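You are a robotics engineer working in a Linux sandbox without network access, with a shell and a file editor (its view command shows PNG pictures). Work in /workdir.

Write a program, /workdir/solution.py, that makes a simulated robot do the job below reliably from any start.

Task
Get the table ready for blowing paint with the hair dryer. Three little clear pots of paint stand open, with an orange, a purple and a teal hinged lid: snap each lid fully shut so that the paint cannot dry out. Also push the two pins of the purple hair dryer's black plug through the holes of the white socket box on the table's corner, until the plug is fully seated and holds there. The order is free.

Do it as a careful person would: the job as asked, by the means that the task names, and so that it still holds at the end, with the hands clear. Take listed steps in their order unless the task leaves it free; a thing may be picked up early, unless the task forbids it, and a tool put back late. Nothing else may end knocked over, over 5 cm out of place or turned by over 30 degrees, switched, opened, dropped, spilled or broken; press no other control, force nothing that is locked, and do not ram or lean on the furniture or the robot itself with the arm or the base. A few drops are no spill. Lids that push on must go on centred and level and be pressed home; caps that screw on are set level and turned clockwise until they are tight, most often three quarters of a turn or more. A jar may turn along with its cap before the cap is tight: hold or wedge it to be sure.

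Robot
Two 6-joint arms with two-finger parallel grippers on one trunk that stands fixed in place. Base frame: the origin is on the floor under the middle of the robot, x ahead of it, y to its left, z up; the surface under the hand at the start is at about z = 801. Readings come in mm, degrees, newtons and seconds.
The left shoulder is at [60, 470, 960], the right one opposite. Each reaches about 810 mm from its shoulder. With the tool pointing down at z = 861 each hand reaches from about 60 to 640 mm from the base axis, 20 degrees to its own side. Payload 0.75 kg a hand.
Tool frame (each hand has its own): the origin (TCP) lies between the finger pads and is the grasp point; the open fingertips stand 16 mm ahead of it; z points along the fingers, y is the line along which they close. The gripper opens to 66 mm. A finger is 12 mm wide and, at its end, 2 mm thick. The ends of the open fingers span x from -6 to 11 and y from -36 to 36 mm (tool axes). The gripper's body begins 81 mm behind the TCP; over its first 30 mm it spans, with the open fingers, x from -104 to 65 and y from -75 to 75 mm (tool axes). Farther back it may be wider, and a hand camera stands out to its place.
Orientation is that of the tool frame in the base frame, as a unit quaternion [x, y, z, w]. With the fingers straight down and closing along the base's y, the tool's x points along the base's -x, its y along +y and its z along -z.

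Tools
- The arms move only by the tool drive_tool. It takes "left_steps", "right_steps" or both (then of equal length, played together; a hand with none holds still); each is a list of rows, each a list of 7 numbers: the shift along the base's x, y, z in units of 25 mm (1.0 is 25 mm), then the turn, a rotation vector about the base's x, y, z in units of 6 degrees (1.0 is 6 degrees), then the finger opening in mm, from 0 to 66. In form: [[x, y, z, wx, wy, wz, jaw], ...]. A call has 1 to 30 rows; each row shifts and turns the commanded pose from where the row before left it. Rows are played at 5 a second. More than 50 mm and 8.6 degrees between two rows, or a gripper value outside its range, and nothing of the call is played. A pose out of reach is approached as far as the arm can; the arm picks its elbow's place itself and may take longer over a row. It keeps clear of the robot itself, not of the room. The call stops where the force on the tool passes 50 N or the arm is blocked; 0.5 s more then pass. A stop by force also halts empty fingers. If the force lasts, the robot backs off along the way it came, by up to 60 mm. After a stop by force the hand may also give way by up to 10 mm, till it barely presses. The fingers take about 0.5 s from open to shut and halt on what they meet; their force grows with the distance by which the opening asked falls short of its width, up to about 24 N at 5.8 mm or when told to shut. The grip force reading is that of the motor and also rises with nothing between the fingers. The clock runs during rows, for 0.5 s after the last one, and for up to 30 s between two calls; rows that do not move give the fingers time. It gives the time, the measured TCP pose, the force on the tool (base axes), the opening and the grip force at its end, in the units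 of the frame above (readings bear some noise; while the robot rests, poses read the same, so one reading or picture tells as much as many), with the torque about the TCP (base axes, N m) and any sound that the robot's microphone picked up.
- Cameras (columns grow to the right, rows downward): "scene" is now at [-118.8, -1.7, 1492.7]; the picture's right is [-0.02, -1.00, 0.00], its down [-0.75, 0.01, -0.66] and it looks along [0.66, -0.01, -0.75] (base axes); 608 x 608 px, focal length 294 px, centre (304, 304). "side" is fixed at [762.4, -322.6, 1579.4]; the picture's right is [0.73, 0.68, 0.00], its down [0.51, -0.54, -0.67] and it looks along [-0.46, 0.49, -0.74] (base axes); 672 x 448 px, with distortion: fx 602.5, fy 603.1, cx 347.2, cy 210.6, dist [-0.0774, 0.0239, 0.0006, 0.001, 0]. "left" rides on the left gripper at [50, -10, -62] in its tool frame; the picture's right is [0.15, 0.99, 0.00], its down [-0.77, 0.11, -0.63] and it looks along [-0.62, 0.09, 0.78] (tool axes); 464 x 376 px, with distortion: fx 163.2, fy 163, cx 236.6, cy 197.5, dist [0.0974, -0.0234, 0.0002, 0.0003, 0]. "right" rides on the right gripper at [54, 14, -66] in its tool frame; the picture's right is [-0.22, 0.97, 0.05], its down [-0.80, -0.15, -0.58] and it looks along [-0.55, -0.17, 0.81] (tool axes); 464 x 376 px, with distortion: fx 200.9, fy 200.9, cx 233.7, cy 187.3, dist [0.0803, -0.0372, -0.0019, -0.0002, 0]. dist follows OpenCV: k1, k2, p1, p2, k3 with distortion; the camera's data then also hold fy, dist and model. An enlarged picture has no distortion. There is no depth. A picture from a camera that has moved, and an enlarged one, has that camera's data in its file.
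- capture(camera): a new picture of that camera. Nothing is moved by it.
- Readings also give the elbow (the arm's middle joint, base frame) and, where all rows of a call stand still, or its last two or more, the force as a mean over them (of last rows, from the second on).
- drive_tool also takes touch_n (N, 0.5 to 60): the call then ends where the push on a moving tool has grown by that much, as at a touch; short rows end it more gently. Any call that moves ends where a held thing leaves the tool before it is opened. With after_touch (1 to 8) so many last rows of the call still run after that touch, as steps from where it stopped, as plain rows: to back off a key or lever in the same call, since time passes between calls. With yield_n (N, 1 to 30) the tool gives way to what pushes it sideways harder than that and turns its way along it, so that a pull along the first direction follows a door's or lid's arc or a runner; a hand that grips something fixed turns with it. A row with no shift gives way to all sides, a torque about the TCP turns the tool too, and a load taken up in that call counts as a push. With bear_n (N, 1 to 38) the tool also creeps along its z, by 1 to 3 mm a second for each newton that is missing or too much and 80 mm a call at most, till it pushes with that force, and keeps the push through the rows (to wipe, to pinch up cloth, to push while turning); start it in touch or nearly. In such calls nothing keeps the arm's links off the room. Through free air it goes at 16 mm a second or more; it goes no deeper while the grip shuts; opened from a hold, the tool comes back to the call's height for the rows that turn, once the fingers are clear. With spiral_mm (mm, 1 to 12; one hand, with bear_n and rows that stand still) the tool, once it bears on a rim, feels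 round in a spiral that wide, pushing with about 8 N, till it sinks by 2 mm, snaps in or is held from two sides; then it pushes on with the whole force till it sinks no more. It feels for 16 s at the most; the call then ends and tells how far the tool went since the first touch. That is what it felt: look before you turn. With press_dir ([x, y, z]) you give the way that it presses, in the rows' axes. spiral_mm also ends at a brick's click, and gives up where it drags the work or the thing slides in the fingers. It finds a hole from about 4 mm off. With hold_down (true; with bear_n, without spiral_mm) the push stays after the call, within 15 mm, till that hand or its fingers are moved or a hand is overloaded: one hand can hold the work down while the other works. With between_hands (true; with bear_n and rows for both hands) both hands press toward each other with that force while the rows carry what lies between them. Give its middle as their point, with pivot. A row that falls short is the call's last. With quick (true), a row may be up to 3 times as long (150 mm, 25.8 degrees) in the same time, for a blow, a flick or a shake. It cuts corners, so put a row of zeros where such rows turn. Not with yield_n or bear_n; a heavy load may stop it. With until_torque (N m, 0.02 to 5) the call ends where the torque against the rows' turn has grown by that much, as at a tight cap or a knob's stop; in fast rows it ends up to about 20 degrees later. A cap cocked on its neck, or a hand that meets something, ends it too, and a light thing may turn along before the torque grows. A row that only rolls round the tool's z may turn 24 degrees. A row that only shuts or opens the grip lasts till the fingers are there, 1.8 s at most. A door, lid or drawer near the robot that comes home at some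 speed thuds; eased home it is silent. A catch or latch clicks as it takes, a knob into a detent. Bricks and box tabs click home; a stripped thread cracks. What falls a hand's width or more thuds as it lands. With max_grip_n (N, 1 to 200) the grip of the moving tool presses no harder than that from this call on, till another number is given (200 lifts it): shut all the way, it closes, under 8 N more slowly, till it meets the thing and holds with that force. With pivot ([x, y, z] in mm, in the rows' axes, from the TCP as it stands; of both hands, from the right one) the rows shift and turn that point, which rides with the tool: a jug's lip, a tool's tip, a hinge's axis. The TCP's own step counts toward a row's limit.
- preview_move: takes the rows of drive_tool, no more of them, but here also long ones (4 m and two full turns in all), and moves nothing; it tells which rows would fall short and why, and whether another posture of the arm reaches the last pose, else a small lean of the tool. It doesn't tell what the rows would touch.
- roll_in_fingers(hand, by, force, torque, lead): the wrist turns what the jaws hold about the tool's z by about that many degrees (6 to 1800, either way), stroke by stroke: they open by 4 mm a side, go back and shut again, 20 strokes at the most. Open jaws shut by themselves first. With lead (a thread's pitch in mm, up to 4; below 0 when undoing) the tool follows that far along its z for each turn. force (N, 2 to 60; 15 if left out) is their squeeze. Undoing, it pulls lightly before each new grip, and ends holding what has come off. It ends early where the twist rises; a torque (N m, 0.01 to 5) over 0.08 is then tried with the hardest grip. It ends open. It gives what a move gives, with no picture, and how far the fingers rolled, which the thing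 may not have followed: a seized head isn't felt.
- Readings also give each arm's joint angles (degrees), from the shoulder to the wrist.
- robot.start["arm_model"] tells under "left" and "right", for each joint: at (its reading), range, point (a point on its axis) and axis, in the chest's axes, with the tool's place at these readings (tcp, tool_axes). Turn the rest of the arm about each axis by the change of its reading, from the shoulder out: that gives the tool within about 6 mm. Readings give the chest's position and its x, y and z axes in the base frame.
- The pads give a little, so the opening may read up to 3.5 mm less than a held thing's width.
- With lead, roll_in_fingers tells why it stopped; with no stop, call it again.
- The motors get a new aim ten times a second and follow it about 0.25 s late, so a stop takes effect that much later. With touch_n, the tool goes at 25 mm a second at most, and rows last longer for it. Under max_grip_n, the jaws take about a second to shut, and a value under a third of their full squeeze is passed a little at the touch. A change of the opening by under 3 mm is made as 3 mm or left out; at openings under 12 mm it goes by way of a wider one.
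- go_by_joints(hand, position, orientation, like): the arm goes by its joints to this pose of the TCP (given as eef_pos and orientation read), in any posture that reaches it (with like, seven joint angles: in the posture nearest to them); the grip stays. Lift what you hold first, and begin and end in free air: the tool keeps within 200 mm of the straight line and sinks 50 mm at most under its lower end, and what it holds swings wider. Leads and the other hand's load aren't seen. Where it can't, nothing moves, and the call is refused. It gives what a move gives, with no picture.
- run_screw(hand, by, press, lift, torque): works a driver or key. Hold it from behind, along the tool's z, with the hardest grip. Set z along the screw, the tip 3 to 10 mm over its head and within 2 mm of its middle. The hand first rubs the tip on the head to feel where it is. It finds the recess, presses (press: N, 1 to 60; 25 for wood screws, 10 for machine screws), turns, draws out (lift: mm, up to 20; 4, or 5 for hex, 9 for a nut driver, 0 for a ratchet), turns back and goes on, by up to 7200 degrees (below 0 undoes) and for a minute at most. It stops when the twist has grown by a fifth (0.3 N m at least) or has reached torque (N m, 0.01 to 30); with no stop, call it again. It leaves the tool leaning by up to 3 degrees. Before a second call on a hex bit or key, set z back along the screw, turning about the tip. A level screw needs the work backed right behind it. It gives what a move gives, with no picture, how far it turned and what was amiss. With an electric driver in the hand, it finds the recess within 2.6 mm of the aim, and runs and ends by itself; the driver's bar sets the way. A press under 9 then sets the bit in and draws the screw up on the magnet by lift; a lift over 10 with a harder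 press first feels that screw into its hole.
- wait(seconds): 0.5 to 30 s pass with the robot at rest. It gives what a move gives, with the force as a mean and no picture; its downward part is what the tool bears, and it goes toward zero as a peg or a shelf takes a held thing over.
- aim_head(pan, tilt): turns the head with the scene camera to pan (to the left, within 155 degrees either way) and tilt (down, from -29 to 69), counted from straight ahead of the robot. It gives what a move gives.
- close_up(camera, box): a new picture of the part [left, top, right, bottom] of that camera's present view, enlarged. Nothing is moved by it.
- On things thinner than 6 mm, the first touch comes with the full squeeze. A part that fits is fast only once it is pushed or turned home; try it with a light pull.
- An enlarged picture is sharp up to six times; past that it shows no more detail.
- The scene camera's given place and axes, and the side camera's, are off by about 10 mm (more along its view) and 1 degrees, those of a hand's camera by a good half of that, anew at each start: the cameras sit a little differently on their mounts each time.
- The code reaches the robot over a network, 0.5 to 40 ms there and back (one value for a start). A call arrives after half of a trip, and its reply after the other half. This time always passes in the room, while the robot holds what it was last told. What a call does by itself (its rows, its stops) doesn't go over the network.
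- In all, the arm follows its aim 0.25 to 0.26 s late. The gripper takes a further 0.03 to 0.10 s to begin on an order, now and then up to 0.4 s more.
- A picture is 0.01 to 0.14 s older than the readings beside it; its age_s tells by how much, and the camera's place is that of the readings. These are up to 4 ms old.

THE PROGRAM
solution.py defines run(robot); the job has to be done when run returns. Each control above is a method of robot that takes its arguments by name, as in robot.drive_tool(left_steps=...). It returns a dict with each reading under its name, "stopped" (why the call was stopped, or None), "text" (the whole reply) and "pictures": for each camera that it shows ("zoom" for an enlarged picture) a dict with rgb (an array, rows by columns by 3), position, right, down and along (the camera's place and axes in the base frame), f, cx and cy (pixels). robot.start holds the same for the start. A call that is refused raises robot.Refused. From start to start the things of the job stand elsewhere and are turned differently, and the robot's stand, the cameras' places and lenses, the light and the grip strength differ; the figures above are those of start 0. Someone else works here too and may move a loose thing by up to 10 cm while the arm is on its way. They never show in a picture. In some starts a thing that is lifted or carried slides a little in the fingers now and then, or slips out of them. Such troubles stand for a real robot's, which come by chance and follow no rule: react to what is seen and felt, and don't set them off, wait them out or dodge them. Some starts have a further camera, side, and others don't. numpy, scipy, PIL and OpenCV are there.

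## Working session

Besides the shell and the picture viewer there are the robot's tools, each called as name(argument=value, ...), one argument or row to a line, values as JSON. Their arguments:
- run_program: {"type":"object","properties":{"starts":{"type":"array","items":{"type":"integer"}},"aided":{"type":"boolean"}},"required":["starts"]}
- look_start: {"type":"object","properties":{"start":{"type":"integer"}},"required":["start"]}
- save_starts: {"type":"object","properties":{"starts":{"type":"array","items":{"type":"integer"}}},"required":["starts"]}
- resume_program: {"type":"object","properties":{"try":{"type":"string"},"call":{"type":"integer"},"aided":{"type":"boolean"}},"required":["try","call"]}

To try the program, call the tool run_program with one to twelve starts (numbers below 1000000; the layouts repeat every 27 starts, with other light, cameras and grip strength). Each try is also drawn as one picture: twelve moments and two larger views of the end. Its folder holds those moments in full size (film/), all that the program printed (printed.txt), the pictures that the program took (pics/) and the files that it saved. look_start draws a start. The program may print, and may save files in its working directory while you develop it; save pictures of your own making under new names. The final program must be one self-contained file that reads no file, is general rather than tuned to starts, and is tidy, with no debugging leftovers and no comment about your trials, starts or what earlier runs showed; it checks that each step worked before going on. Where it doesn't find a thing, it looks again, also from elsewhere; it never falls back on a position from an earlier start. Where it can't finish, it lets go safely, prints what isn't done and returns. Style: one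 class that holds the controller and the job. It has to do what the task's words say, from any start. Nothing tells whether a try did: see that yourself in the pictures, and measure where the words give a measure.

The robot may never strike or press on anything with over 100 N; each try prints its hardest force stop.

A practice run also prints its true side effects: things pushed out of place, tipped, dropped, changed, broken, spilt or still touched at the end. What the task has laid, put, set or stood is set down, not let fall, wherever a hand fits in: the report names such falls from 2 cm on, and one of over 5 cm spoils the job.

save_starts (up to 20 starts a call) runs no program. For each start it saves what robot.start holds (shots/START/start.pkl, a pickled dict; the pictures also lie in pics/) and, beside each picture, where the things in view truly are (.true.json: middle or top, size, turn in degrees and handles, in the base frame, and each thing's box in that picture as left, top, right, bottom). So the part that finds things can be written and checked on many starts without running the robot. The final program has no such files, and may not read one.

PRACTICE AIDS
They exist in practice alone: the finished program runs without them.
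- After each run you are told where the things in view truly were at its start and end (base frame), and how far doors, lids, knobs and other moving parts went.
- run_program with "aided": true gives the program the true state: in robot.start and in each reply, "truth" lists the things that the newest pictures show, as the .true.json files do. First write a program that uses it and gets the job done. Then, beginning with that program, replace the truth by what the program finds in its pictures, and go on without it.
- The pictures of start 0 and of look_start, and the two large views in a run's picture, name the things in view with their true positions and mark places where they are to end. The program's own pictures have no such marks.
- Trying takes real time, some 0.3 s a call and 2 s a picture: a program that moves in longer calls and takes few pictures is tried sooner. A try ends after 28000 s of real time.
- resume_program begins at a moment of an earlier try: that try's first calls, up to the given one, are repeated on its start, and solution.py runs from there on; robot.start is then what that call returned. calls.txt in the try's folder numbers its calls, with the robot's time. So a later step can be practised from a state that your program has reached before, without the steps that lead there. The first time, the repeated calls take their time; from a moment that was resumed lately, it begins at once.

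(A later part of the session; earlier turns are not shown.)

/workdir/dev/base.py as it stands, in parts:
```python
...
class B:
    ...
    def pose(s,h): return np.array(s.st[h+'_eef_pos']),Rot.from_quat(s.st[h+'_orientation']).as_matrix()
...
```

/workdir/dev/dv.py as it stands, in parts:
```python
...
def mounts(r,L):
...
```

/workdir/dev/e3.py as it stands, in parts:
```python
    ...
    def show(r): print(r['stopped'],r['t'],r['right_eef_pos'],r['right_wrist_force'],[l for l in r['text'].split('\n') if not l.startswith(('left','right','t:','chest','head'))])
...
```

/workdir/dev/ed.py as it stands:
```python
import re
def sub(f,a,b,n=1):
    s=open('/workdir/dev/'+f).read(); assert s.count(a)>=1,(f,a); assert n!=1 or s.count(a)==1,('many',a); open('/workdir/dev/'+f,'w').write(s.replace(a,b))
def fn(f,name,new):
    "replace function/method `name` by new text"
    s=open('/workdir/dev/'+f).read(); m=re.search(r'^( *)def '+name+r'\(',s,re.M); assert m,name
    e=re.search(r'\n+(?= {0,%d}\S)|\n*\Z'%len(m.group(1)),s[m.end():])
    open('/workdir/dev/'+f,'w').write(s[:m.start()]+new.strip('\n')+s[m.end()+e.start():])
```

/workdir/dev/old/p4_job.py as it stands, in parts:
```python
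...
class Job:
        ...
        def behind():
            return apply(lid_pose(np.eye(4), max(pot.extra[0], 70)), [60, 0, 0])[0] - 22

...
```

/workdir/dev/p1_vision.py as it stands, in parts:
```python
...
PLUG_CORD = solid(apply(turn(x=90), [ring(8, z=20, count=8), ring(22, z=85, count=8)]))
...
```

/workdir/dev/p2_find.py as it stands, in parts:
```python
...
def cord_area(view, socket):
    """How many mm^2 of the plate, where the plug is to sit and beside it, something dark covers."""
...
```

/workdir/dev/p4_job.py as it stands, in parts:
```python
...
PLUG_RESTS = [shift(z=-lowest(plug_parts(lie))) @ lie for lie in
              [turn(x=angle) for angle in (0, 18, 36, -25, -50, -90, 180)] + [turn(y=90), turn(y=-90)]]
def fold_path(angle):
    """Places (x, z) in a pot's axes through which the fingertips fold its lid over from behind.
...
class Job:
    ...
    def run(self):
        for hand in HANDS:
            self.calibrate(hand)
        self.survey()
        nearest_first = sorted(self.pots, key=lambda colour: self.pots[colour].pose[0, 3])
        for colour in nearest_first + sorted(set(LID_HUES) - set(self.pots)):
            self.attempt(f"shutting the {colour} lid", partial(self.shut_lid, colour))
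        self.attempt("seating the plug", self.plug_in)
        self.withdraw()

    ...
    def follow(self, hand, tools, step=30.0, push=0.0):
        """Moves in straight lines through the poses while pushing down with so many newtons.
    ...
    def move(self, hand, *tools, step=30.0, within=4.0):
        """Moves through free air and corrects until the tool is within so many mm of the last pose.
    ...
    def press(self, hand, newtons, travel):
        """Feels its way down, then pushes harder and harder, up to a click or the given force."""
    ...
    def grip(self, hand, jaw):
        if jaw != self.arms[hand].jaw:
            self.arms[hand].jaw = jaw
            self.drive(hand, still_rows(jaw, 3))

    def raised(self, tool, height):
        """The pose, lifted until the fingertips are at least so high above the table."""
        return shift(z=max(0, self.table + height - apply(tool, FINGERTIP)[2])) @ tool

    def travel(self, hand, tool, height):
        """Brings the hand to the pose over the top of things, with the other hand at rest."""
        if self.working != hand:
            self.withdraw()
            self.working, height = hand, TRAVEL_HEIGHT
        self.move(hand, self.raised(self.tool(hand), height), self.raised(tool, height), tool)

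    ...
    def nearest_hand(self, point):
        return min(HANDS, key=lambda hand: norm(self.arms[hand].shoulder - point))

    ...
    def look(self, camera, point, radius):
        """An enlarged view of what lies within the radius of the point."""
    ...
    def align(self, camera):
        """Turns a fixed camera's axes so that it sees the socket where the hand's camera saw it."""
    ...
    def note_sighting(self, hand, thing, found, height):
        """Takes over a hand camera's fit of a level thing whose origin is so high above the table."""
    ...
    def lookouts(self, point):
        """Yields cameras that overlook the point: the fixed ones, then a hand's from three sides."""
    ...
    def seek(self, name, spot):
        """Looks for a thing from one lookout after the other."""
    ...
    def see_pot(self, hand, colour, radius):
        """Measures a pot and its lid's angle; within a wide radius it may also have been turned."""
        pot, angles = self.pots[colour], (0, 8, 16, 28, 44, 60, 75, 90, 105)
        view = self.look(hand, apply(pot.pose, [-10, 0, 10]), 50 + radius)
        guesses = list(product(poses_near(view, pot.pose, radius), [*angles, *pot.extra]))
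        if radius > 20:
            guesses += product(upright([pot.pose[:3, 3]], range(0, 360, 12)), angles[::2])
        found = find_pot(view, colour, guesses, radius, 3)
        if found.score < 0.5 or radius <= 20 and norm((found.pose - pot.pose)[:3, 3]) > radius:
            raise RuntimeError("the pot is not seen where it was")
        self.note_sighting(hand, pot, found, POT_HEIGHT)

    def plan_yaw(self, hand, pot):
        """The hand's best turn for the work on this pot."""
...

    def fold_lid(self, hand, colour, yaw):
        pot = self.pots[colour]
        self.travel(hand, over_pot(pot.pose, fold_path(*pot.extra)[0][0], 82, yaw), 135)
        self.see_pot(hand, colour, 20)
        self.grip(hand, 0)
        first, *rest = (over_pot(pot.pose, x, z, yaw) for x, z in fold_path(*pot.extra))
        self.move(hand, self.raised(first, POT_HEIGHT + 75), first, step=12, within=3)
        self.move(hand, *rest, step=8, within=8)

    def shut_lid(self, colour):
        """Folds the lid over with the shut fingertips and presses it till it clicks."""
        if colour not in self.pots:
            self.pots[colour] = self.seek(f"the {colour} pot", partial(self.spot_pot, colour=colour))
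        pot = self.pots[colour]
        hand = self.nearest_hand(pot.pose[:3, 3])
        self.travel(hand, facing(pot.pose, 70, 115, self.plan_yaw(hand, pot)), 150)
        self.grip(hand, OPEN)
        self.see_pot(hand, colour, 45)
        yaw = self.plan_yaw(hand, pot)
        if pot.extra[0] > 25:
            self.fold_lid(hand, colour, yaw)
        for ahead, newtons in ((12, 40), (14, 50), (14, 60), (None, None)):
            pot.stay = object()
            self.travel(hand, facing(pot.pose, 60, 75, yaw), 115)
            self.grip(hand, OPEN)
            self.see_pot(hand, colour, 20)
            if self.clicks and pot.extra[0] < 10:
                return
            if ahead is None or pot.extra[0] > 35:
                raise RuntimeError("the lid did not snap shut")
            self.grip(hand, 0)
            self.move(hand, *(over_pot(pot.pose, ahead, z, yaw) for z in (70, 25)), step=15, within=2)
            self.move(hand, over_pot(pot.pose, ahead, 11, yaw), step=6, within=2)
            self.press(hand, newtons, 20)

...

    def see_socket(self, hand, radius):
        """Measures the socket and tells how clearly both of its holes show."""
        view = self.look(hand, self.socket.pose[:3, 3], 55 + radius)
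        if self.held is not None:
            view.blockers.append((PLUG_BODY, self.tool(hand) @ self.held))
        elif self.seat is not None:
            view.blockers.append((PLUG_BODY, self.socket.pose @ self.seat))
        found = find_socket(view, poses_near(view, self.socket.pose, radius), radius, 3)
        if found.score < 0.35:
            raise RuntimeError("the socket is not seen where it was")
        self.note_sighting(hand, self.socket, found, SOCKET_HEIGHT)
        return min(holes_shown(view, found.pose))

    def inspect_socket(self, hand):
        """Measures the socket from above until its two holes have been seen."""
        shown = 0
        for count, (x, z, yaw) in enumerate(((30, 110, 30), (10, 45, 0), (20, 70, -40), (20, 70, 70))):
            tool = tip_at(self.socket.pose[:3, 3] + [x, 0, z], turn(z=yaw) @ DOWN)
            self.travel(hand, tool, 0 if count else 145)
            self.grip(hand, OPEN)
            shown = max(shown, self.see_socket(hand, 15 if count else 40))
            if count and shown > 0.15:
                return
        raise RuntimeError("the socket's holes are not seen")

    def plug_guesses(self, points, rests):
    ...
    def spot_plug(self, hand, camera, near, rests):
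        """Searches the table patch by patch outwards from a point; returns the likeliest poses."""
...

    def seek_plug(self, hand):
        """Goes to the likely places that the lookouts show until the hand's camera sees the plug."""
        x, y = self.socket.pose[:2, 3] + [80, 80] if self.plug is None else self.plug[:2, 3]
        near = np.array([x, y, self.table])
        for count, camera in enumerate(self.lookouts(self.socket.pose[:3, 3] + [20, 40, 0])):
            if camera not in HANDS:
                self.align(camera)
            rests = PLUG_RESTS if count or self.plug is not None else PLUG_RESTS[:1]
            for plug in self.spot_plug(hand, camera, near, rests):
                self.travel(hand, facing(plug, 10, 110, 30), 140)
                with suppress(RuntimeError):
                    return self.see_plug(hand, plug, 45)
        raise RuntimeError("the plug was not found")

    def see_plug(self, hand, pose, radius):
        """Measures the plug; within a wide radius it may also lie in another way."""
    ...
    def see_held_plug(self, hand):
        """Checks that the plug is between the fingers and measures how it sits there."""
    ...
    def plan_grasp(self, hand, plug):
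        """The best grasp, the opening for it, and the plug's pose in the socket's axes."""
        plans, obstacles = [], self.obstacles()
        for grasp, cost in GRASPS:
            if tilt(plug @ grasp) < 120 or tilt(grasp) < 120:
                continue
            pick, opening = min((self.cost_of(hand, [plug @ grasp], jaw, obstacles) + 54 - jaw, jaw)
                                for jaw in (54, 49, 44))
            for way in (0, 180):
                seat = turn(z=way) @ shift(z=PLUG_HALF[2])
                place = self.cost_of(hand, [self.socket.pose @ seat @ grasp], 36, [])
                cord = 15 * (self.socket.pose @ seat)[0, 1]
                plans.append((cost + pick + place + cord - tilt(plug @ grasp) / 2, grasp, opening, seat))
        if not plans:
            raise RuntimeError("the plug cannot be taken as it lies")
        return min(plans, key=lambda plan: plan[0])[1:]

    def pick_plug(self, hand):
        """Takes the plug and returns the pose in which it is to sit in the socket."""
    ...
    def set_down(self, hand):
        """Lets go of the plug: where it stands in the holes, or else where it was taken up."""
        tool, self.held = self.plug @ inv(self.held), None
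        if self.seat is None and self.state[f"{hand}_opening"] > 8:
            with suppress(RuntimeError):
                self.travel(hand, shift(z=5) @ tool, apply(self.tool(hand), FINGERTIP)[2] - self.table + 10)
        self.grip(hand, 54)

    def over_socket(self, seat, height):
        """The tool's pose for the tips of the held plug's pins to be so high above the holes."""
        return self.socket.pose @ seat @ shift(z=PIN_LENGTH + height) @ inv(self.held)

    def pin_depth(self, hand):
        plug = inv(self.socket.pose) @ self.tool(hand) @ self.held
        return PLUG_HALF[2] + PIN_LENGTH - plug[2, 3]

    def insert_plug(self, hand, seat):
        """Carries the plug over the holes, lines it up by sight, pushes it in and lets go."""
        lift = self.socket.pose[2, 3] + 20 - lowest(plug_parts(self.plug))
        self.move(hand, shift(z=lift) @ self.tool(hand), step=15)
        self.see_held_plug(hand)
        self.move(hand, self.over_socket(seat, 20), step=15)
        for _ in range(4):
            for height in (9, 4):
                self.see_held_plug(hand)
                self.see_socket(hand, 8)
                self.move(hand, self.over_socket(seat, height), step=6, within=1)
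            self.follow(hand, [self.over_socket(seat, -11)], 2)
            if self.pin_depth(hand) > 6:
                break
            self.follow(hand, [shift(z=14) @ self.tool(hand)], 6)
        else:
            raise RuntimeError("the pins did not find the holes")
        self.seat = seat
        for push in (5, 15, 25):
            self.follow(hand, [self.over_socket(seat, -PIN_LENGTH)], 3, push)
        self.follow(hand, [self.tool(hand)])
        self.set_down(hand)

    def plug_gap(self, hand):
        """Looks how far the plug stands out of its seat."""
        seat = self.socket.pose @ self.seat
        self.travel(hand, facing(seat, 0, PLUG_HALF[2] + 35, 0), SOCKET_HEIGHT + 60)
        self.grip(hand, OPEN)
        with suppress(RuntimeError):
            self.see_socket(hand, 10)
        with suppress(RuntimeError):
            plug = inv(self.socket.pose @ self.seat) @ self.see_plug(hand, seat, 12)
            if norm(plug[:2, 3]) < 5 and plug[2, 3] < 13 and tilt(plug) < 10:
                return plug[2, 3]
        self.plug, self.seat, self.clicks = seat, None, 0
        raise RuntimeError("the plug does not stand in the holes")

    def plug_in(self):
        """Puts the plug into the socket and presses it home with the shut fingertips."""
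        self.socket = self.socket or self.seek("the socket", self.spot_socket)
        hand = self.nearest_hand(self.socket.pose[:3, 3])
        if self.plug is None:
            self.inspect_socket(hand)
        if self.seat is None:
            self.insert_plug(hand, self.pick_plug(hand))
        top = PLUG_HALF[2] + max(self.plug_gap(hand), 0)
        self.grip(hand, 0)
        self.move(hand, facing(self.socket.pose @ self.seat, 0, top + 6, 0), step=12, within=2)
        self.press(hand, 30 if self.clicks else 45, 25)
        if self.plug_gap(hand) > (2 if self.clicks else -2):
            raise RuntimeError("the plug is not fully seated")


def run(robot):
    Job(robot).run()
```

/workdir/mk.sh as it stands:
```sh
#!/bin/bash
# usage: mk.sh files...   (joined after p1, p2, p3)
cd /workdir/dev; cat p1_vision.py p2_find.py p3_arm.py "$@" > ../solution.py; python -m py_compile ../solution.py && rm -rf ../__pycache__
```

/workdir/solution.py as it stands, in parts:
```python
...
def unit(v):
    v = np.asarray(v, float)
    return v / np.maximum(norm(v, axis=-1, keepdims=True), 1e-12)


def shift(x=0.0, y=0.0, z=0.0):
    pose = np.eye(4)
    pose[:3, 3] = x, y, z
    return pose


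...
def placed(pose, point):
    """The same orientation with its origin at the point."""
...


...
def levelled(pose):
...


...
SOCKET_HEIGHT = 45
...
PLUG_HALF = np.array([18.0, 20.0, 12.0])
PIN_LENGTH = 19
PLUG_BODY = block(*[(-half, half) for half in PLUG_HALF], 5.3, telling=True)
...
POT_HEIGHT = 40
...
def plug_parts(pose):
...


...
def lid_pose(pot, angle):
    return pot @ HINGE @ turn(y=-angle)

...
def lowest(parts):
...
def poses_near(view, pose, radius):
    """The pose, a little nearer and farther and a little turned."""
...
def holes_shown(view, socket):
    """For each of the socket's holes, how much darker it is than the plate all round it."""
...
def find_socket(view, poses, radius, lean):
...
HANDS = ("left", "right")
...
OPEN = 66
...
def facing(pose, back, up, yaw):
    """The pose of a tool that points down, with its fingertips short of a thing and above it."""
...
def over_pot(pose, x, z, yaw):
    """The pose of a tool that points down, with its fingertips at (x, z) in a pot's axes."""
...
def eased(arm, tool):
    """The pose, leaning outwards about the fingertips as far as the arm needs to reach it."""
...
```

```bash
cd /workdir/dev && cp p4_job.py old/p4_job_018.py && python - <<'E'
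from ed import *
f='p4_job.py'
sub(f,'''        if found.score < 0.5 or radius <= 20 and norm((found.pose - pot.pose)[:3, 3]) > radius:
            raise RuntimeError("the pot is not seen where it was")
        self.note_sighting(hand, pot, found, POT_HEIGHT)
''','''        if found.score < (0.68 if norm((found.pose - pot.pose)[:3, 3]) > radius else 0.55):
            raise RuntimeError("the pot is not seen where it was")
        self.note_sighting(hand, pot, found, POT_HEIGHT)

    def inspect_pot(self, hand, colour, height, radius):
        """Looks at a pot from one place after the other, but not edge-on at its lid."""
        pot = self.pots[colour]
        yaw, lid = self.plan_yaw(hand, pot), lid_pose(pot.pose, *pot.extra)
        for back, aside in ((60, 0), (115, 0), (15, 25), (60, -25)):
            tool = facing(pot.pose, back, height, yaw + aside)
            if abs(unit((inv(lid) @ tool @ self.mounts[hand])[:3, 3])[2]) > 0.15:
                self.travel(hand, tool, POT_HEIGHT + height)
                self.grip(hand, OPEN)
                with suppress(RuntimeError):
                    return self.see_pot(hand, colour, radius)
        raise RuntimeError("the pot is not seen where it was")
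''')
fn(f,'fold_lid','''    def fold_lid(self, hand, colour):
        pot = self.pots[colour]
        yaw = self.plan_yaw(hand, pot)
        self.travel(hand, over_pot(pot.pose, fold_path(*pot.extra)[0][0], 82, yaw), 135)
        self.see_pot(hand, colour, 20)
        self.grip(hand, 0)
        first, *rest = (over_pot(pot.pose, x, z, yaw) for x, z in fold_path(*pot.extra))
        self.move(hand, self.raised(first, POT_HEIGHT + 75), first, step=12, within=3)
        self.move(hand, *rest, step=8, within=8)

    def press_lid(self, hand, pot, newtons):
        """Presses with the fingertips' lower corner, far from the hinge but over the pot's base."""
        tool = eased(self.arms[hand], over_pot(pot.pose, 14, 0, self.plan_yaw(hand, pot)))
        slope = tool[:3, 0] @ lid_pose(levelled(pot.pose), 3)[:3, 2]
        tool = tool @ shift(x=4.5 * np.tanh(15 * slope))
        self.grip(hand, 0)
        self.move(hand, shift(z=70) @ tool, shift(z=25) @ tool, step=15, within=2)
        self.move(hand, shift(z=11) @ tool, step=6, within=2)
        self.press(hand, newtons, 17)
''')
fn(f,'shut_lid','''    def shut_lid(self, colour):
        """Folds the lid over with the shut fingertips and presses it till it clicks."""
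        if colour not in self.pots:
            self.pots[colour] = self.seek(f"the {colour} pot", partial(self.spot_pot, colour=colour))
        pot = self.pots[colour]
        hand = self.nearest_hand(pot.pose[:3, 3])
        self.inspect_pot(hand, colour, 115, 45)
        for newtons in (40, 45, 55, 60):
            if pot.extra[0] > 28:
                self.fold_lid(hand, colour)
            else:
                self.press_lid(hand, pot, newtons)
            pot.stay = object()
            self.inspect_pot(hand, colour, 75, 20)
            if self.clicks and pot.extra[0] < 10:
                return
        raise RuntimeError("the lid did not snap shut")
''')
sub(f,'''        self.move(hand, *rest, step=8, within=8)
''','''        self.move(hand, *rest, step=8, within=8)
        pot.extra = [12]
''')
fn(f,'see_socket','''    def see_socket(self, hand, radius):
        """Measures the socket; returns the view and the socket's pose in it."""
        view = self.look(hand, self.socket.pose[:3, 3], 55 + radius)
        if self.held is not None or self.seat is not None:
            plug = self.socket.pose @ self.seat if self.held is None else self.tool(hand) @ self.held
            view.blockers += [(PLUG_BODY, plug), (PLUG_CORD, plug)]
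        found = find_socket(view, poses_near(view, self.socket.pose, radius), radius, 3)
        if found.score < 0.35:
            raise RuntimeError("the socket is not seen where it was")
        self.note_sighting(hand, self.socket, found, SOCKET_HEIGHT)
        return view, found.pose
''')
fn(f,'inspect_socket','''    def inspect_socket(self, hand):
        """Measures the socket from two places or more, until its two holes have been seen."""
        shown = []
        for back, up, yaw in ((25, 110, 30), (5, 55, 0), (10, 80, -40), (10, 80, 70), (60, 80, 0)):
            self.travel(hand, facing(self.socket.pose, back, up, yaw), 0 if shown else 145)
            self.grip(hand, OPEN)
            with suppress(RuntimeError):
                shown.append(min(holes_shown(*self.see_socket(hand, 15 if shown else 40))))
            if len(shown) > 1 and max(shown) > 0.15:
                return
        raise RuntimeError("the socket's holes are not seen")
''')
fn(f,'seek_plug','''    def plug_places(self, hand):
        """Yields poses in which the plug may lie: its last one, then those that the lookouts show."""
        if self.plug is not None:
            yield self.plug
        x, y = self.socket.pose[:2, 3] + [80, 80] if self.plug is None else self.plug[:2, 3]
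        for count, camera in enumerate(self.lookouts(self.socket.pose[:3, 3] + [20, 40, 0])):
            if camera not in HANDS:
                self.align(camera)
            rests = PLUG_RESTS if count or self.plug is not None else PLUG_RESTS[:1]
            yield from self.spot_plug(hand, camera, np.array([x, y, self.table]), rests)

    def seek_plug(self, hand):
        """Goes from one likely place to the next until the hand's camera sees the plug."""
        for plug in self.plug_places(hand):
            for back, up, yaw in ((25, 110, 30), (45, 80, -15)):
                self.travel(hand, facing(plug, back, up, yaw), 140)
                with suppress(RuntimeError):
                    return self.see_plug(hand, plug, 45)
        raise RuntimeError("the plug was not found")
''')
fn(f,'insert_plug','''    def carry_plug(self, hand, seat):
        """Lifts and turns the plug, then tows it over the holes so that its cord trails behind."""
        lift = self.socket.pose[2, 3] + 20 - lowest(plug_parts(self.plug))
        self.move(hand, shift(z=lift) @ self.tool(hand), step=15)
        self.see_held_plug(hand)
        for aside, back in ((0, 110), (0, 180), (70, 170), (-70, 170)):
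            hover = self.over_socket(seat, 20)
            self.move(hand, placed(hover, self.tool(hand)[:3, 3]),
                      self.over_socket(seat @ shift(aside, -back), 20), hover, step=15)
            self.see_held_plug(hand)
            if cord_area(*self.see_socket(hand, 8)) < 30:
                return

    def insert_plug(self, hand, seat):
        """Lines the plug up by sight, feels for the holes, pushes it in and lets go."""
        for nudge in (0, 0, 2, -2, 4, -4):
            aim = seat @ shift(y=nudge)
            self.move(hand, self.over_socket(aim, 9), step=6, within=1)
            self.see_held_plug(hand)
            self.see_socket(hand, 8)
            self.move(hand, self.over_socket(aim, 5), step=6, within=1)
            self.follow(hand, [self.over_socket(aim, -10)], 2)
            if self.pin_depth(hand) > 4.5:
                break
            self.follow(hand, [shift(z=14) @ self.tool(hand)], 6)
        else:
            raise RuntimeError("the pins did not find the holes")
        self.seat = seat
        for push in (5, 15, 25):
            self.follow(hand, [self.over_socket(aim, -PIN_LENGTH)], 3, push)
        self.follow(hand, [self.tool(hand)])
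        self.set_down(hand)
''')
fn(f,'plug_in','''    def plug_in(self):
        """Puts the plug into the socket and presses it home with the shut fingertips."""
        self.socket = self.socket or self.seek("the socket", self.spot_socket)
        hand = self.nearest_hand(self.socket.pose[:3, 3])
        if self.plug is None:
            self.inspect_socket(hand)
        if self.seat is None:
            seat = self.pick_plug(hand)
            self.carry_plug(hand, seat)
            self.insert_plug(hand, seat)
        standing_out = self.plug_gap(hand)
        for newtons in (30 if self.clicks else 45, 55):
            top = PLUG_HALF[2] + max(standing_out, 0)
            self.grip(hand, 0)
            self.move(hand, facing(self.socket.pose @ self.seat, 0, top + 6, 0), step=12, within=2)
            self.press(hand, newtons, 25)
            standing_out = self.plug_gap(hand)
            if standing_out < (3.5 if self.clicks else 1.5):
                return
        self.plug, self.seat = shift(z=standing_out) @ self.socket.pose @ self.seat, None
        raise RuntimeError("the plug does not go fully in")
''')
sub(f,"cord = 15 * (self.socket.pose @ seat)[0, 1]","cord = 40 * (self.socket.pose @ seat)[0, 1]")
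sub(f,"and plug[2, 3] < 13 and","and plug[2, 3] < 15 and")
E
cd .. && ./mk.sh p4_job.py shim.py && python -c "import solution" && python -m pyflakes solution.py 2>&1 | head -5
```

```text
python3.13: No module named pyflakes
```

run_program(
  starts=[14,16,17,20,21,22,23,24],
  aided=true,
)

```text
start 14: the program ran to its end; ended at 484 s after 320 calls; force stops 0; side effects: none; picture: runs/019_start14/film.png
truly, at the start (base frame, mm): orange pot lid middle [421.0, 104.0, 877.0], turned to 100.0 degrees (shut 0.0, open 130.0); purple pot lid middle [491.0, 181.0, 877.0], turned to 104.1 degrees (shut 0.0, open 130.0); teal pot lid middle [426.0, 242.0, 878.0], turned to 89.9 degrees (shut 0.0, open 130.0); hair dryer plug middle [364.0, -86.0, 830.0], turned 17.0 degrees; table socket middle [368.0, -221.0, 842.0], turned 92.0 degrees; timer dial middle [371.0, 54.0, 856.0], turned to 0.0 degrees (shut 0.0, open 355.0); bottle cap middle [344.0, 394.0, 957.0], turned 67.0 degrees; kitchen timer middle [371.0, 54.0, 825.0], turned 44.0 degrees; red paint bottle middle [344.0, 394.0, 885.0], turned 67.0 degrees; teal-lidded pot middle [454.0, 243.0, 828.0], turned 92.0 degrees; orange-lidded pot middle [454.0, 98.0, 828.0], turned 80.0 degrees; purple-lidded pot middle [525.0, 179.0, 828.0], turned 86.0 degrees; hair dryer middle [615.0, 19.0, 832.0], turned 100.0 degrees; bottle cap middle [390.0, 545.0, 957.0], turned 121.0 degrees; hair dryer switch middle [642.0, -30.0, 857.0], slid to -0.0 (shut 0.0, open 16.0); hair dryer cord middle [595.0, -165.0, 819.0]
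truly, at the end (base frame, mm): orange pot lid middle [456.0, 96.0, 850.0], turned to -0.0 degrees (shut 0.0, open 130.0); purple pot lid middle [527.0, 178.0, 850.0], turned to -0.0 degrees (shut 0.0, open 130.0); teal pot lid middle [426.0, 242.0, 878.0], turned to 89.9 degrees (shut 0.0, open 130.0); hair dryer plug middle [368.0, -221.0, 856.0], turned 92.0 degrees; table socket middle [368.0, -221.0, 842.0], turned 92.0 degrees; bottle cap middle [390.0, 545.0, 957.0], turned 121.0 degrees; bottle cap middle [407.0, 623.0, 957.0], turned 62.0 degrees; bottle cap middle [344.0, 394.0, 957.0], turned 67.0 degrees; yellow paint bottle middle [390.0, 545.0, 885.0], turned 121.0 degrees; blue paint bottle middle [407.0, 623.0, 885.0], turned 62.0 degrees; red paint bottle middle [344.0, 394.0, 885.0], turned 67.0 degrees; green paint bottle middle [354.0, 725.0, 885.0], turned 90.0 degrees; teal-lidded pot middle [454.0, 243.0, 828.0], turned 92.0 degrees
truly, parts that move: orange pot lid turns from 0 (shut) to 130 (open) degrees: 100 at the start, -0 to 100 on the way, -0 at the end; purple pot lid turns from 0 (shut) to 130 (open) degrees: 104.1 at the start, -0 to 104.1 on the way, -0 at the end; teal pot lid turns from 0 (shut) to 130 (open) degrees: 89.9 at the start, 89.9 to 89.9 on the way, 89.9 at the end; timer dial turns from 0 (shut) to 355 (open) degrees: 0 at the start, 0 to 0 on the way, 0 at the end; hair dryer switch slides from 0 (shut) to 16 (open) mm: -0 at the start, -0 to -0 on the way, -0 at the end; balloon pump plunger slides from 0 (shut) to 110 (open) mm: 0 at the start, 0 to 0 on the way, 0 at the end
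NOT DONE: shutting the teal lid.

start 16: the program ran to its end; ended at 289 s after 192 calls; force stops 2, the hardest at 50 N; side effects: medium tipped; medium was pushed out of place; picture: runs/019_start16/film.png
truly, at the start (base frame, mm): orange pot lid middle [484.0, 140.0, 875.0], turned to 94.2 degrees (shut 0.0, open 130.0); purple pot lid middle [593.0, 206.0, 873.0], turned to 107.9 degrees (shut 0.0, open 130.0); teal pot lid middle [480.0, 265.0, 874.0], turned to 103.3 degrees (shut 0.0, open 130.0); hair dryer plug middle [458.0, -73.0, 827.0], turned -42.0 degrees; table socket middle [382.0, -256.0, 839.0], turned 88.0 degrees; timer dial middle [435.0, 79.0, 853.0], turned to 0.0 degrees (shut 0.0, open 355.0); kitchen timer middle [435.0, 79.0, 823.0], turned 111.0 degrees; bottle cap middle [397.0, 395.0, 954.0], turned 68.0 degrees; hair dryer middle [647.0, -35.0, 829.0], turned 96.0 degrees; orange-lidded pot middle [512.0, 131.0, 826.0], turned 73.0 degrees; red paint bottle middle [397.0, 395.0, 882.0], turned 68.0 degrees; hair dryer switch middle [670.0, -87.0, 854.0], slid to -0.0 (shut 0.0, open 16.0); bottle cap middle [443.0, 478.0, 954.0], turned 97.0 degrees; teal-lidded pot middle [502.0, 239.0, 826.0], turned 41.0 degrees; pouring medium pump middle [611.0, 358.0, 1005.0], slid to -0.0 (shut 0.0, open 18.0); purple-lidded pot middle [627.0, 190.0, 826.0], turned 64.0 degrees
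truly, at the end (base frame, mm): orange pot lid middle [508.0, 130.0, 847.0], turned to -0.0 degrees (shut 0.0, open 130.0); purple pot lid middle [622.0, 191.0, 847.0], turned to -0.0 degrees (shut 0.0, open 130.0); teal pot lid middle [504.0, 238.0, 847.0], turned to -0.0 degrees (shut 0.0, open 130.0); hair dryer plug middle [382.0, -256.0, 853.0], turned 88.0 degrees; table socket middle [382.0, -256.0, 839.0], turned 88.0 degrees; bottle cap middle [422.0, 485.0, 954.0], turned 90.0 degrees; bottle cap middle [394.0, 396.0, 954.0], turned 68.0 degrees; bottle cap middle [463.0, 599.0, 954.0], turned 82.0 degrees; bottle cap middle [397.0, 681.0, 954.0], turned 57.0 degrees; yellow paint bottle middle [422.0, 485.0, 882.0], turned 90.0 degrees; red paint bottle middle [394.0, 396.0, 882.0], turned 68.0 degrees; blue paint bottle middle [463.0, 599.0, 882.0], turned 82.0 degrees; pouring medium pump middle [504.0, 554.0, 862.0], slid to -0.0 (shut 0.0, open 18.0); pouring medium bottle middle [489.0, 442.0, 854.0], turned -16.0 degrees; green paint bottle middle [397.0, 681.0, 882.0], turned 57.0 degrees; bottle cap middle [456.0, 812.0, 954.0], turned 72.0 degrees
truly, parts that move: orange pot lid turns from 0 (shut) to 130 (open) degrees: 94.2 at the start, -0 to 94.2 on the way, -0 at the end; purple pot lid turns from 0 (shut) to 130 (open) degrees: 107.9 at the start, -0 to 107.9 on the way, -0 at the end; teal pot lid turns from 0 (shut) to 130 (open) degrees: 103.3 at the start, -0 to 103.3 on the way, -0 at the end; timer dial turns from 0 (shut) to 355 (open) degrees: 0 at the start, 0 to 0 on the way, 0 at the end; hair dryer switch slides from 0 (shut) to 16 (open) mm: -0 at the start, -0 to -0 on the way, -0 at the end; pouring medium pump slides from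 0 (shut) to 18 (open) mm: -0 at the start, -0 to -0 on the way, -0 at the end

start 17: the program ran to its end; ended at 253 s after 171 calls; force stops 1, the hardest at 50 N; side effects: none; picture: runs/019_start17/film.png
truly, at the start (base frame, mm): orange pot lid middle [485.0, 160.0, 877.0], turned to 100.0 degrees (shut 0.0, open 130.0); purple pot lid middle [529.0, 302.0, 877.0], turned to 100.0 degrees (shut 0.0, open 130.0); teal pot lid middle [373.0, 287.0, 875.0], turned to 110.2 degrees (shut 0.0, open 130.0); hair dryer plug middle [570.0, -134.0, 829.0], turned -53.0 degrees; table socket middle [386.0, -193.0, 842.0], turned 95.0 degrees; timer dial middle [411.0, 76.0, 855.0], turned to 0.0 degrees (shut 0.0, open 355.0); kitchen timer middle [411.0, 76.0, 825.0], turned 128.0 degrees; bottle cap middle [389.0, 475.0, 956.0], turned 63.0 degrees; bottle cap middle [357.0, 560.0, 956.0], turned 98.0 degrees; red paint bottle middle [389.0, 475.0, 884.0], turned 63.0 degrees; teal-lidded pot middle [405.0, 307.0, 828.0], turned 122.0 degrees; hair dryer middle [621.0, 60.0, 831.0], turned 103.0 degrees; orange-lidded pot middle [504.0, 188.0, 828.0], turned 145.0 degrees; yellow paint bottle middle [357.0, 560.0, 884.0], turned 98.0 degrees; hair dryer switch middle [650.0, 12.0, 856.0], slid to -0.0 (shut 0.0, open 16.0); purple-lidded pot middle [560.0, 290.0, 828.0], turned 69.0 degrees
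truly, at the end (base frame, mm): orange pot lid middle [505.0, 189.0, 850.0], turned to -0.0 degrees (shut 0.0, open 130.0); purple pot lid middle [561.0, 289.0, 850.0], turned to -0.0 degrees (shut 0.0, open 130.0); teal pot lid middle [406.0, 308.0, 850.0], turned to -0.0 degrees (shut 0.0, open 130.0); hair dryer plug middle [386.0, -193.0, 855.0], turned 95.0 degrees; table socket middle [386.0, -193.0, 842.0], turned 95.0 degrees; bottle cap middle [389.0, 475.0, 956.0], turned 63.0 degrees; bottle cap middle [357.0, 560.0, 956.0], turned 98.0 degrees; bottle cap middle [367.0, 680.0, 956.0], turned 101.0 degrees; red paint bottle middle [389.0, 475.0, 884.0], turned 63.0 degrees; yellow paint bottle middle [357.0, 560.0, 884.0], turned 98.0 degrees; bottle cap middle [284.0, 719.0, 956.0], turned 38.0 degrees; blue paint bottle middle [367.0, 680.0, 884.0], turned 101.0 degrees; pouring medium pump middle [684.0, 400.0, 1007.0], slid to -0.0 (shut 0.0, open 18.0); green paint bottle middle [284.0, 719.0, 884.0], turned 38.0 degrees; teal-lidded pot middle [404.0, 307.0, 828.0], turned 122.0 degrees; bottle cap middle [344.0, 843.0, 956.0], turned 77.0 degrees
truly, parts that move: orange pot lid turns from 0 (shut) to 130 (open) degrees: 100 at the start, -0 to 100 on the way, -0 at the end; purple pot lid turns from 0 (shut) to 130 (open) degrees: 100 at the start, -0 to 100 on the way, -0 at the end; teal pot lid turns from 0 (shut) to 130 (open) degrees: 110.2 at the start, -0 to 110.2 on the way, -0 at the end; timer dial turns from 0 (shut) to 355 (open) degrees: 0 at the start, 0 to 0 on the way, 0 at the end; hair dryer switch slides from 0 (shut) to 16 (open) mm: -0 at the start, -0 to -0 on the way, -0 at the end; pouring medium pump slides from 0 (shut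) to 18 (open) mm: -0 at the start, -0 to -0 on the way, -0 at the end

start 20: the program ran to its end; ended at 717 s after 493 calls; force stops 1, the hardest at 51 N; side effects: medium tipped; pot tipped; spilled 8 ml or g; medium was pushed out of place; pot was pushed out of place; something was spilt; picture: runs/019_start20/film.png
truly, at the start (base frame, mm): orange pot lid middle [433.0, 129.0, 873.0], turned to 105.7 degrees (shut 0.0, open 130.0); purple pot lid middle [548.0, 230.0, 873.0], turned to 100.0 degrees (shut 0.0, open 130.0); teal pot lid middle [446.0, 229.0, 874.0], turned to 93.4 degrees (shut 0.0, open 130.0); hair dryer plug middle [439.0, -16.0, 826.0], turned -140.0 degrees; table socket middle [378.0, -210.0, 838.0], turned 93.0 degrees; bottle cap middle [377.0, 470.0, 953.0], turned 105.0 degrees; timer dial middle [353.0, 146.0, 852.0], turned to 0.0 degrees (shut 0.0, open 355.0); kitchen timer middle [353.0, 146.0, 822.0], turned 128.0 degrees; hair dryer middle [620.0, 35.0, 828.0], turned 101.0 degrees; orange-lidded pot middle [468.0, 131.0, 825.0], turned 93.0 degrees; red paint bottle middle [377.0, 470.0, 881.0], turned 105.0 degrees; teal-lidded pot middle [475.0, 222.0, 825.0], turned 76.0 degrees; hair dryer cord middle [582.0, -81.0, 809.0]; pouring medium pump middle [558.0, 472.0, 1004.0], slid to -0.0 (shut 0.0, open 18.0); bottle cap middle [314.0, 572.0, 953.0], turned 89.0 degrees; hair dryer switch middle [648.0, -14.0, 853.0], slid to -0.0 (shut 0.0, open 16.0)
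truly, at the end (base frame, mm): orange pot lid middle [470.0, 131.0, 846.0], turned to -0.0 degrees (shut 0.0, open 130.0); purple pot lid middle [578.0, 242.0, 846.0], turned to -0.0 degrees (shut 0.0, open 130.0); teal pot lid middle [465.0, 284.0, 830.0], turned to 129.7 degrees (shut 0.0, open 130.0); hair dryer plug middle [378.0, -210.0, 852.0], turned 93.0 degrees; table socket middle [378.0, -210.0, 838.0], turned 93.0 degrees; bottle cap middle [377.0, 470.0, 953.0], turned 105.0 degrees; bottle cap middle [390.0, 598.0, 953.0], turned 43.0 degrees; bottle cap middle [314.0, 572.0, 953.0], turned 89.0 degrees; red paint bottle middle [377.0, 470.0, 881.0], turned 105.0 degrees; blue paint bottle middle [390.0, 598.0, 881.0], turned 43.0 degrees; yellow paint bottle middle [314.0, 572.0, 881.0], turned 89.0 degrees; bottle cap middle [343.0, 732.0, 953.0], turned 13.0 degrees; pouring medium bottle middle [579.0, 505.0, 856.0], turned 3.0 degrees; pouring medium pump middle [559.0, 618.0, 859.0], slid to -0.0 (shut 0.0, open 18.0); green paint bottle middle [343.0, 732.0, 881.0], turned 13.0 degrees; bottle cap middle [388.0, 814.0, 953.0], turned 133.0 degrees
truly, parts that move: orange pot lid turns from 0 (shut) to 130 (open) degrees: 105.7 at the start, -0 to 105.7 on the way, -0 at the end; purple pot lid turns from 0 (shut) to 130 (open) degrees: 100 at the start, -0 to 100 on the way, -0 at the end; teal pot lid turns from 0 (shut) to 130 (open) degrees: 93.4 at the start, 93.4 to 130 on the way, 129.7 at the end; timer dial turns from 0 (shut) to 355 (open) degrees: 0 at the start, 0 to 0 on the way, 0 at the end; pouring medium pump slides from 0 (shut) to 18 (open) mm: -0 at the start, -0 to -0 on the way, -0 at the end; hair dryer switch slides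 from 0 (shut) to 16 (open) mm: -0 at the start, -0 to -0 on the way, -0 at the end
NOT DONE: shutting the teal lid.

start 21: the program ran to its end; ended at 273 s after 187 calls; force stops 0; side effects: none; picture: runs/019_start21/film.png
truly, at the start (base frame, mm): orange pot lid middle [448.0, 208.0, 866.0], turned to 91.3 degrees (shut 0.0, open 130.0); purple pot lid middle [479.0, 316.0, 865.0], turned to 104.6 degrees (shut 0.0, open 130.0); teal pot lid middle [383.0, 346.0, 865.0], turned to 104.3 degrees (shut 0.0, open 130.0); hair dryer plug middle [339.0, -35.0, 818.0], turned 165.0 degrees; table socket middle [374.0, -174.0, 831.0], turned 95.0 degrees; bottle cap middle [350.0, 475.0, 945.0], turned 68.0 degrees; bottle cap middle [287.0, 546.0, 945.0], turned 100.0 degrees; red paint bottle middle [350.0, 475.0, 873.0], turned 68.0 degrees; pouring medium pump middle [565.0, 445.0, 996.0], slid to -0.0 (shut 0.0, open 18.0); bottle cap middle [346.0, 642.0, 945.0], turned 35.0 degrees; yellow paint bottle middle [287.0, 546.0, 873.0], turned 100.0 degrees; timer dial middle [406.0, 142.0, 845.0], turned to 0.0 degrees (shut 0.0, open 355.0); blue paint bottle middle [346.0, 642.0, 873.0], turned 35.0 degrees; teal-lidded pot middle [415.0, 331.0, 817.0], turned 66.0 degrees; kitchen timer middle [406.0, 142.0, 814.0], turned 154.0 degrees; pouring medium bottle middle [583.0, 454.0, 884.0], turned -64.0 degrees
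truly, at the end (base frame, mm): orange pot lid middle [477.0, 215.0, 839.0], turned to -0.0 degrees (shut 0.0, open 130.0); purple pot lid middle [512.0, 301.0, 839.0], turned to -0.0 degrees (shut 0.0, open 130.0); teal pot lid middle [417.0, 331.0, 839.0], turned to -0.0 degrees (shut 0.0, open 130.0); hair dryer plug middle [374.0, -174.0, 844.0], turned 95.0 degrees; table socket middle [374.0, -174.0, 831.0], turned 95.0 degrees; bottle cap middle [350.0, 475.0, 945.0], turned 68.0 degrees; pouring medium pump middle [565.0, 445.0, 996.0], slid to -0.0 (shut 0.0, open 18.0); bottle cap middle [287.0, 546.0, 945.0], turned 100.0 degrees; bottle cap middle [346.0, 642.0, 945.0], turned 35.0 degrees; red paint bottle middle [350.0, 475.0, 873.0], turned 68.0 degrees; yellow paint bottle middle [287.0, 546.0, 873.0], turned 100.0 degrees; blue paint bottle middle [346.0, 642.0, 873.0], turned 35.0 degrees; bottle cap middle [310.0, 750.0, 945.0], turned 80.0 degrees; pouring medium bottle middle [583.0, 454.0, 884.0], turned -64.0 degrees; teal-lidded pot middle [415.0, 331.0, 817.0], turned 66.0 degrees; green paint bottle middle [310.0, 750.0, 873.0], turned 80.0 degrees
truly, parts that move: orange pot lid turns from 0 (shut) to 130 (open) degrees: 91.3 at the start, -0 to 91.3 on the way, -0 at the end; purple pot lid turns from 0 (shut) to 130 (open) degrees: 104.6 at the start, -0 to 104.6 on the way, -0 at the end; teal pot lid turns from 0 (shut) to 130 (open) degrees: 104.3 at the start, -0 to 104.3 on the way, -0 at the end; pouring medium pump slides from 0 (shut) to 18 (open) mm: -0 at the start, -0 to -0 on the way, -0 at the end; timer dial turns from 0 (shut) to 355 (open) degrees: 0 at the start, 0 to 0 on the way, 0 at the end; hair dryer switch slides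 from 0 (shut) to 16 (open) mm: -0 at the start, -0 to -0 on the way, -0 at the end

start 22: the program ran to its end; ended at 517 s after 339 calls; force stops 0; side effects: none; picture: runs/019_start22/film.png
truly, at the start (base frame, mm): orange pot lid middle [450.0, 103.0, 860.0], turned to 108.5 degrees (shut 0.0, open 130.0); purple pot lid middle [524.0, 191.0, 860.0], turned to 107.1 degrees (shut 0.0, open 130.0); teal pot lid middle [407.0, 207.0, 861.0], turned to 100.0 degrees (shut 0.0, open 130.0); hair dryer plug middle [495.0, -178.0, 813.0], turned -103.0 degrees; table socket middle [348.0, -260.0, 826.0], turned 88.0 degrees; bottle cap middle [386.0, 372.0, 940.0], turned 102.0 degrees; timer dial middle [380.0, 95.0, 839.0], turned to 0.0 degrees (shut 0.0, open 355.0); red paint bottle middle [386.0, 372.0, 868.0], turned 102.0 degrees; kitchen timer middle [380.0, 95.0, 809.0], turned 98.0 degrees; bottle cap middle [389.0, 477.0, 940.0], turned 101.0 degrees; teal-lidded pot middle [432.0, 229.0, 812.0], turned 131.0 degrees; hair dryer middle [612.0, -38.0, 815.0], turned 96.0 degrees; orange-lidded pot middle [487.0, 99.0, 812.0], turned 85.0 degrees; yellow paint bottle middle [389.0, 477.0, 868.0], turned 101.0 degrees; hair dryer cord middle [572.0, -161.0, 796.0]; hair dryer switch middle [635.0, -90.0, 840.0], slid to -0.0 (shut 0.0, open 16.0)
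truly, at the end (base frame, mm): orange pot lid middle [488.0, 99.0, 834.0], turned to -0.0 degrees (shut 0.0, open 130.0); purple pot lid middle [560.0, 196.0, 834.0], turned to -0.0 degrees (shut 0.0, open 130.0); teal pot lid middle [407.0, 207.0, 861.0], turned to 100.0 degrees (shut 0.0, open 130.0); hair dryer plug middle [348.0, -260.0, 839.0], turned 88.0 degrees; table socket middle [348.0, -260.0, 826.0], turned 88.0 degrees; bottle cap middle [389.0, 477.0, 940.0], turned 101.0 degrees; bottle cap middle [405.0, 564.0, 940.0], turned 139.0 degrees; bottle cap middle [386.0, 372.0, 940.0], turned 102.0 degrees; bottle cap middle [359.0, 702.0, 940.0], turned 51.0 degrees; yellow paint bottle middle [389.0, 477.0, 868.0], turned 101.0 degrees; blue paint bottle middle [405.0, 564.0, 868.0], turned 139.0 degrees; bottle cap middle [444.0, 727.0, 940.0], turned 49.0 degrees; red paint bottle middle [386.0, 372.0, 868.0], turned 102.0 degrees; green paint bottle middle [359.0, 702.0, 868.0], turned 51.0 degrees; black paint bottle middle [444.0, 727.0, 868.0], turned 49.0 degrees; teal-lidded pot middle [432.0, 229.0, 812.0], turned 131.0 degrees
truly, parts that move: orange pot lid turns from 0 (shut) to 130 (open) degrees: 108.5 at the start, -0 to 108.5 on the way, -0 at the end; purple pot lid turns from 0 (shut) to 130 (open) degrees: 107.1 at the start, -0 to 107.1 on the way, -0 at the end; teal pot lid turns from 0 (shut) to 130 (open) degrees: 100 at the start, 100 to 100 on the way, 100 at the end; timer dial turns from 0 (shut) to 355 (open) degrees: 0 at the start, 0 to 0 on the way, 0 at the end; hair dryer switch slides from 0 (shut) to 16 (open) mm: -0 at the start, -0 to -0 on the way, -0 at the end
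NOT DONE: shutting the teal lid.

start 23: the program ran to its end; ended at 228 s after 165 calls; force stops 0; side effects: none; picture: runs/019_start23/film.png
truly, at the start (base frame, mm): orange pot lid middle [437.0, 114.0, 871.0], turned to 96.0 degrees (shut 0.0, open 130.0); purple pot lid middle [559.0, 210.0, 871.0], turned to 100.0 degrees (shut 0.0, open 130.0); teal pot lid middle [418.0, 306.0, 871.0], turned to 103.2 degrees (shut 0.0, open 130.0); hair dryer plug middle [454.0, -172.0, 823.0], turned 124.0 degrees; table socket middle [385.0, -220.0, 836.0], turned 93.0 degrees; bottle cap middle [384.0, 445.0, 950.0], turned 41.0 degrees; timer dial middle [373.0, 120.0, 850.0], turned to 0.0 degrees (shut 0.0, open 355.0); teal-lidded pot middle [440.0, 279.0, 822.0], turned 40.0 degrees; kitchen timer middle [373.0, 120.0, 819.0], turned 127.0 degrees; orange-lidded pot middle [464.0, 98.0, 822.0], turned 59.0 degrees; red paint bottle middle [384.0, 445.0, 878.0], turned 41.0 degrees; hair dryer middle [630.0, 22.0, 826.0], turned 101.0 degrees; bottle cap middle [384.0, 535.0, 950.0], turned 167.0 degrees; purple-lidded pot middle [587.0, 226.0, 822.0], turned 120.0 degrees; hair dryer switch middle [658.0, -27.0, 850.0], slid to -0.0 (shut 0.0, open 16.0); yellow paint bottle middle [384.0, 535.0, 878.0], turned 167.0 degrees
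truly, at the end (base frame, mm): orange pot lid middle [464.0, 98.0, 844.0], turned to -0.0 degrees (shut 0.0, open 130.0); purple pot lid middle [591.0, 225.0, 844.0], turned to -0.0 degrees (shut 0.0, open 130.0); teal pot lid middle [441.0, 278.0, 844.0], turned to -0.0 degrees (shut 0.0, open 130.0); hair dryer plug middle [385.0, -220.0, 850.0], turned 93.0 degrees; table socket middle [385.0, -220.0, 836.0], turned 93.0 degrees; bottle cap middle [384.0, 535.0, 950.0], turned 167.0 degrees; bottle cap middle [384.0, 445.0, 950.0], turned 41.0 degrees; bottle cap middle [338.0, 636.0, 950.0], turned 111.0 degrees; yellow paint bottle middle [384.0, 535.0, 878.0], turned 167.0 degrees; red paint bottle middle [384.0, 445.0, 878.0], turned 41.0 degrees; bottle cap middle [366.0, 728.0, 950.0], turned 19.0 degrees; blue paint bottle middle [338.0, 636.0, 878.0], turned 111.0 degrees; green paint bottle middle [366.0, 728.0, 878.0], turned 19.0 degrees; bottle cap middle [322.0, 801.0, 950.0], turned 75.0 degrees; teal-lidded pot middle [440.0, 279.0, 822.0], turned 40.0 degrees; black paint bottle middle [322.0, 801.0, 878.0], turned 75.0 degrees
truly, parts that move: orange pot lid turns from 0 (shut) to 130 (open) degrees: 96 at the start, 0 to 96 on the way, -0 at the end; purple pot lid turns from 0 (shut) to 130 (open) degrees: 100 at the start, -0 to 100 on the way, -0 at the end; teal pot lid turns from 0 (shut) to 130 (open) degrees: 103.2 at the start, -0 to 103.2 on the way, -0 at the end; timer dial turns from 0 (shut) to 355 (open) degrees: 0 at the start, 0 to 0 on the way, 0 at the end; hair dryer switch slides from 0 (shut) to 16 (open) mm: -0 at the start, -0 to -0 on the way, -0 at the end

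start 24: the program ran to its end; ended at 230 s after 161 calls; force stops 1, the hardest at 50 N; side effects: none; picture: runs/019_start24/film.png
truly, at the start (base frame, mm): orange pot lid middle [436.0, 122.0, 877.0], turned to 107.7 degrees (shut 0.0, open 130.0); purple pot lid middle [553.0, 190.0, 877.0], turned to 108.0 degrees (shut 0.0, open 130.0); teal pot lid middle [455.0, 209.0, 879.0], turned to 93.4 degrees (shut 0.0, open 130.0); hair dryer plug middle [338.0, -143.0, 831.0], turned -171.0 degrees; table socket middle [348.0, -228.0, 843.0], turned 87.0 degrees; bottle cap middle [422.0, 438.0, 958.0], turned 130.0 degrees; timer dial middle [389.0, 105.0, 857.0], turned to 0.0 degrees (shut 0.0, open 355.0); kitchen timer middle [389.0, 105.0, 826.0], turned 79.0 degrees; red paint bottle middle [422.0, 438.0, 886.0], turned 130.0 degrees; bottle cap middle [402.0, 534.0, 958.0], turned 89.0 degrees; pouring medium pump middle [631.0, 392.0, 1009.0], slid to -0.0 (shut 0.0, open 18.0); orange-lidded pot middle [473.0, 126.0, 829.0], turned 96.0 degrees; teal-lidded pot middle [485.0, 208.0, 829.0], turned 88.0 degrees; hair dryer middle [617.0, -11.0, 833.0], turned 95.0 degrees; yellow paint bottle middle [402.0, 534.0, 886.0], turned 89.0 degrees; bottle cap middle [373.0, 614.0, 958.0], turned 37.0 degrees
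truly, at the end (base frame, mm): orange pot lid middle [475.0, 122.0, 851.0], turned to -0.0 degrees (shut 0.0, open 130.0); purple pot lid middle [583.0, 171.0, 851.0], turned to -0.0 degrees (shut 0.0, open 130.0); teal pot lid middle [487.0, 207.0, 851.0], turned to -0.0 degrees (shut 0.0, open 130.0); hair dryer plug middle [348.0, -228.0, 857.0], turned 87.0 degrees; table socket middle [348.0, -228.0, 843.0], turned 87.0 degrees; bottle cap middle [402.0, 534.0, 958.0], turned 89.0 degrees; bottle cap middle [422.0, 438.0, 958.0], turned 130.0 degrees; bottle cap middle [373.0, 614.0, 958.0], turned 37.0 degrees; yellow paint bottle middle [402.0, 534.0, 886.0], turned 89.0 degrees; bottle cap middle [421.0, 709.0, 958.0], turned 66.0 degrees; red paint bottle middle [422.0, 438.0, 886.0], turned 130.0 degrees; pouring medium pump middle [631.0, 392.0, 1009.0], slid to -0.0 (shut 0.0, open 18.0); blue paint bottle middle [373.0, 614.0, 886.0], turned 37.0 degrees; green paint bottle middle [421.0, 709.0, 886.0], turned 66.0 degrees; bottle cap middle [398.0, 791.0, 958.0], turned 100.0 degrees; pouring medium bottle middle [613.0, 386.0, 896.0], turned 108.0 degrees
truly, parts that move: orange pot lid turns from 0 (shut) to 130 (open) degrees: 107.7 at the start, -0 to 107.7 on the way, -0 at the end; purple pot lid turns from 0 (shut) to 130 (open) degrees: 108 at the start, -0 to 108 on the way, -0 at the end; teal pot lid turns from 0 (shut) to 130 (open) degrees: 93.4 at the start, -0 to 93.4 on the way, -0 at the end; timer dial turns from 0 (shut) to 355 (open) degrees: 0 at the start, 0 to 0 on the way, 0 at the end; pouring medium pump slides from 0 (shut) to 18 (open) mm: -0 at the start, -0 to -0 on the way, -0 at the end; hair dryer switch slides from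 0 (shut) to 16 (open) mm: -0 at the start, -0 to -0 on the way, -0 at the end
```

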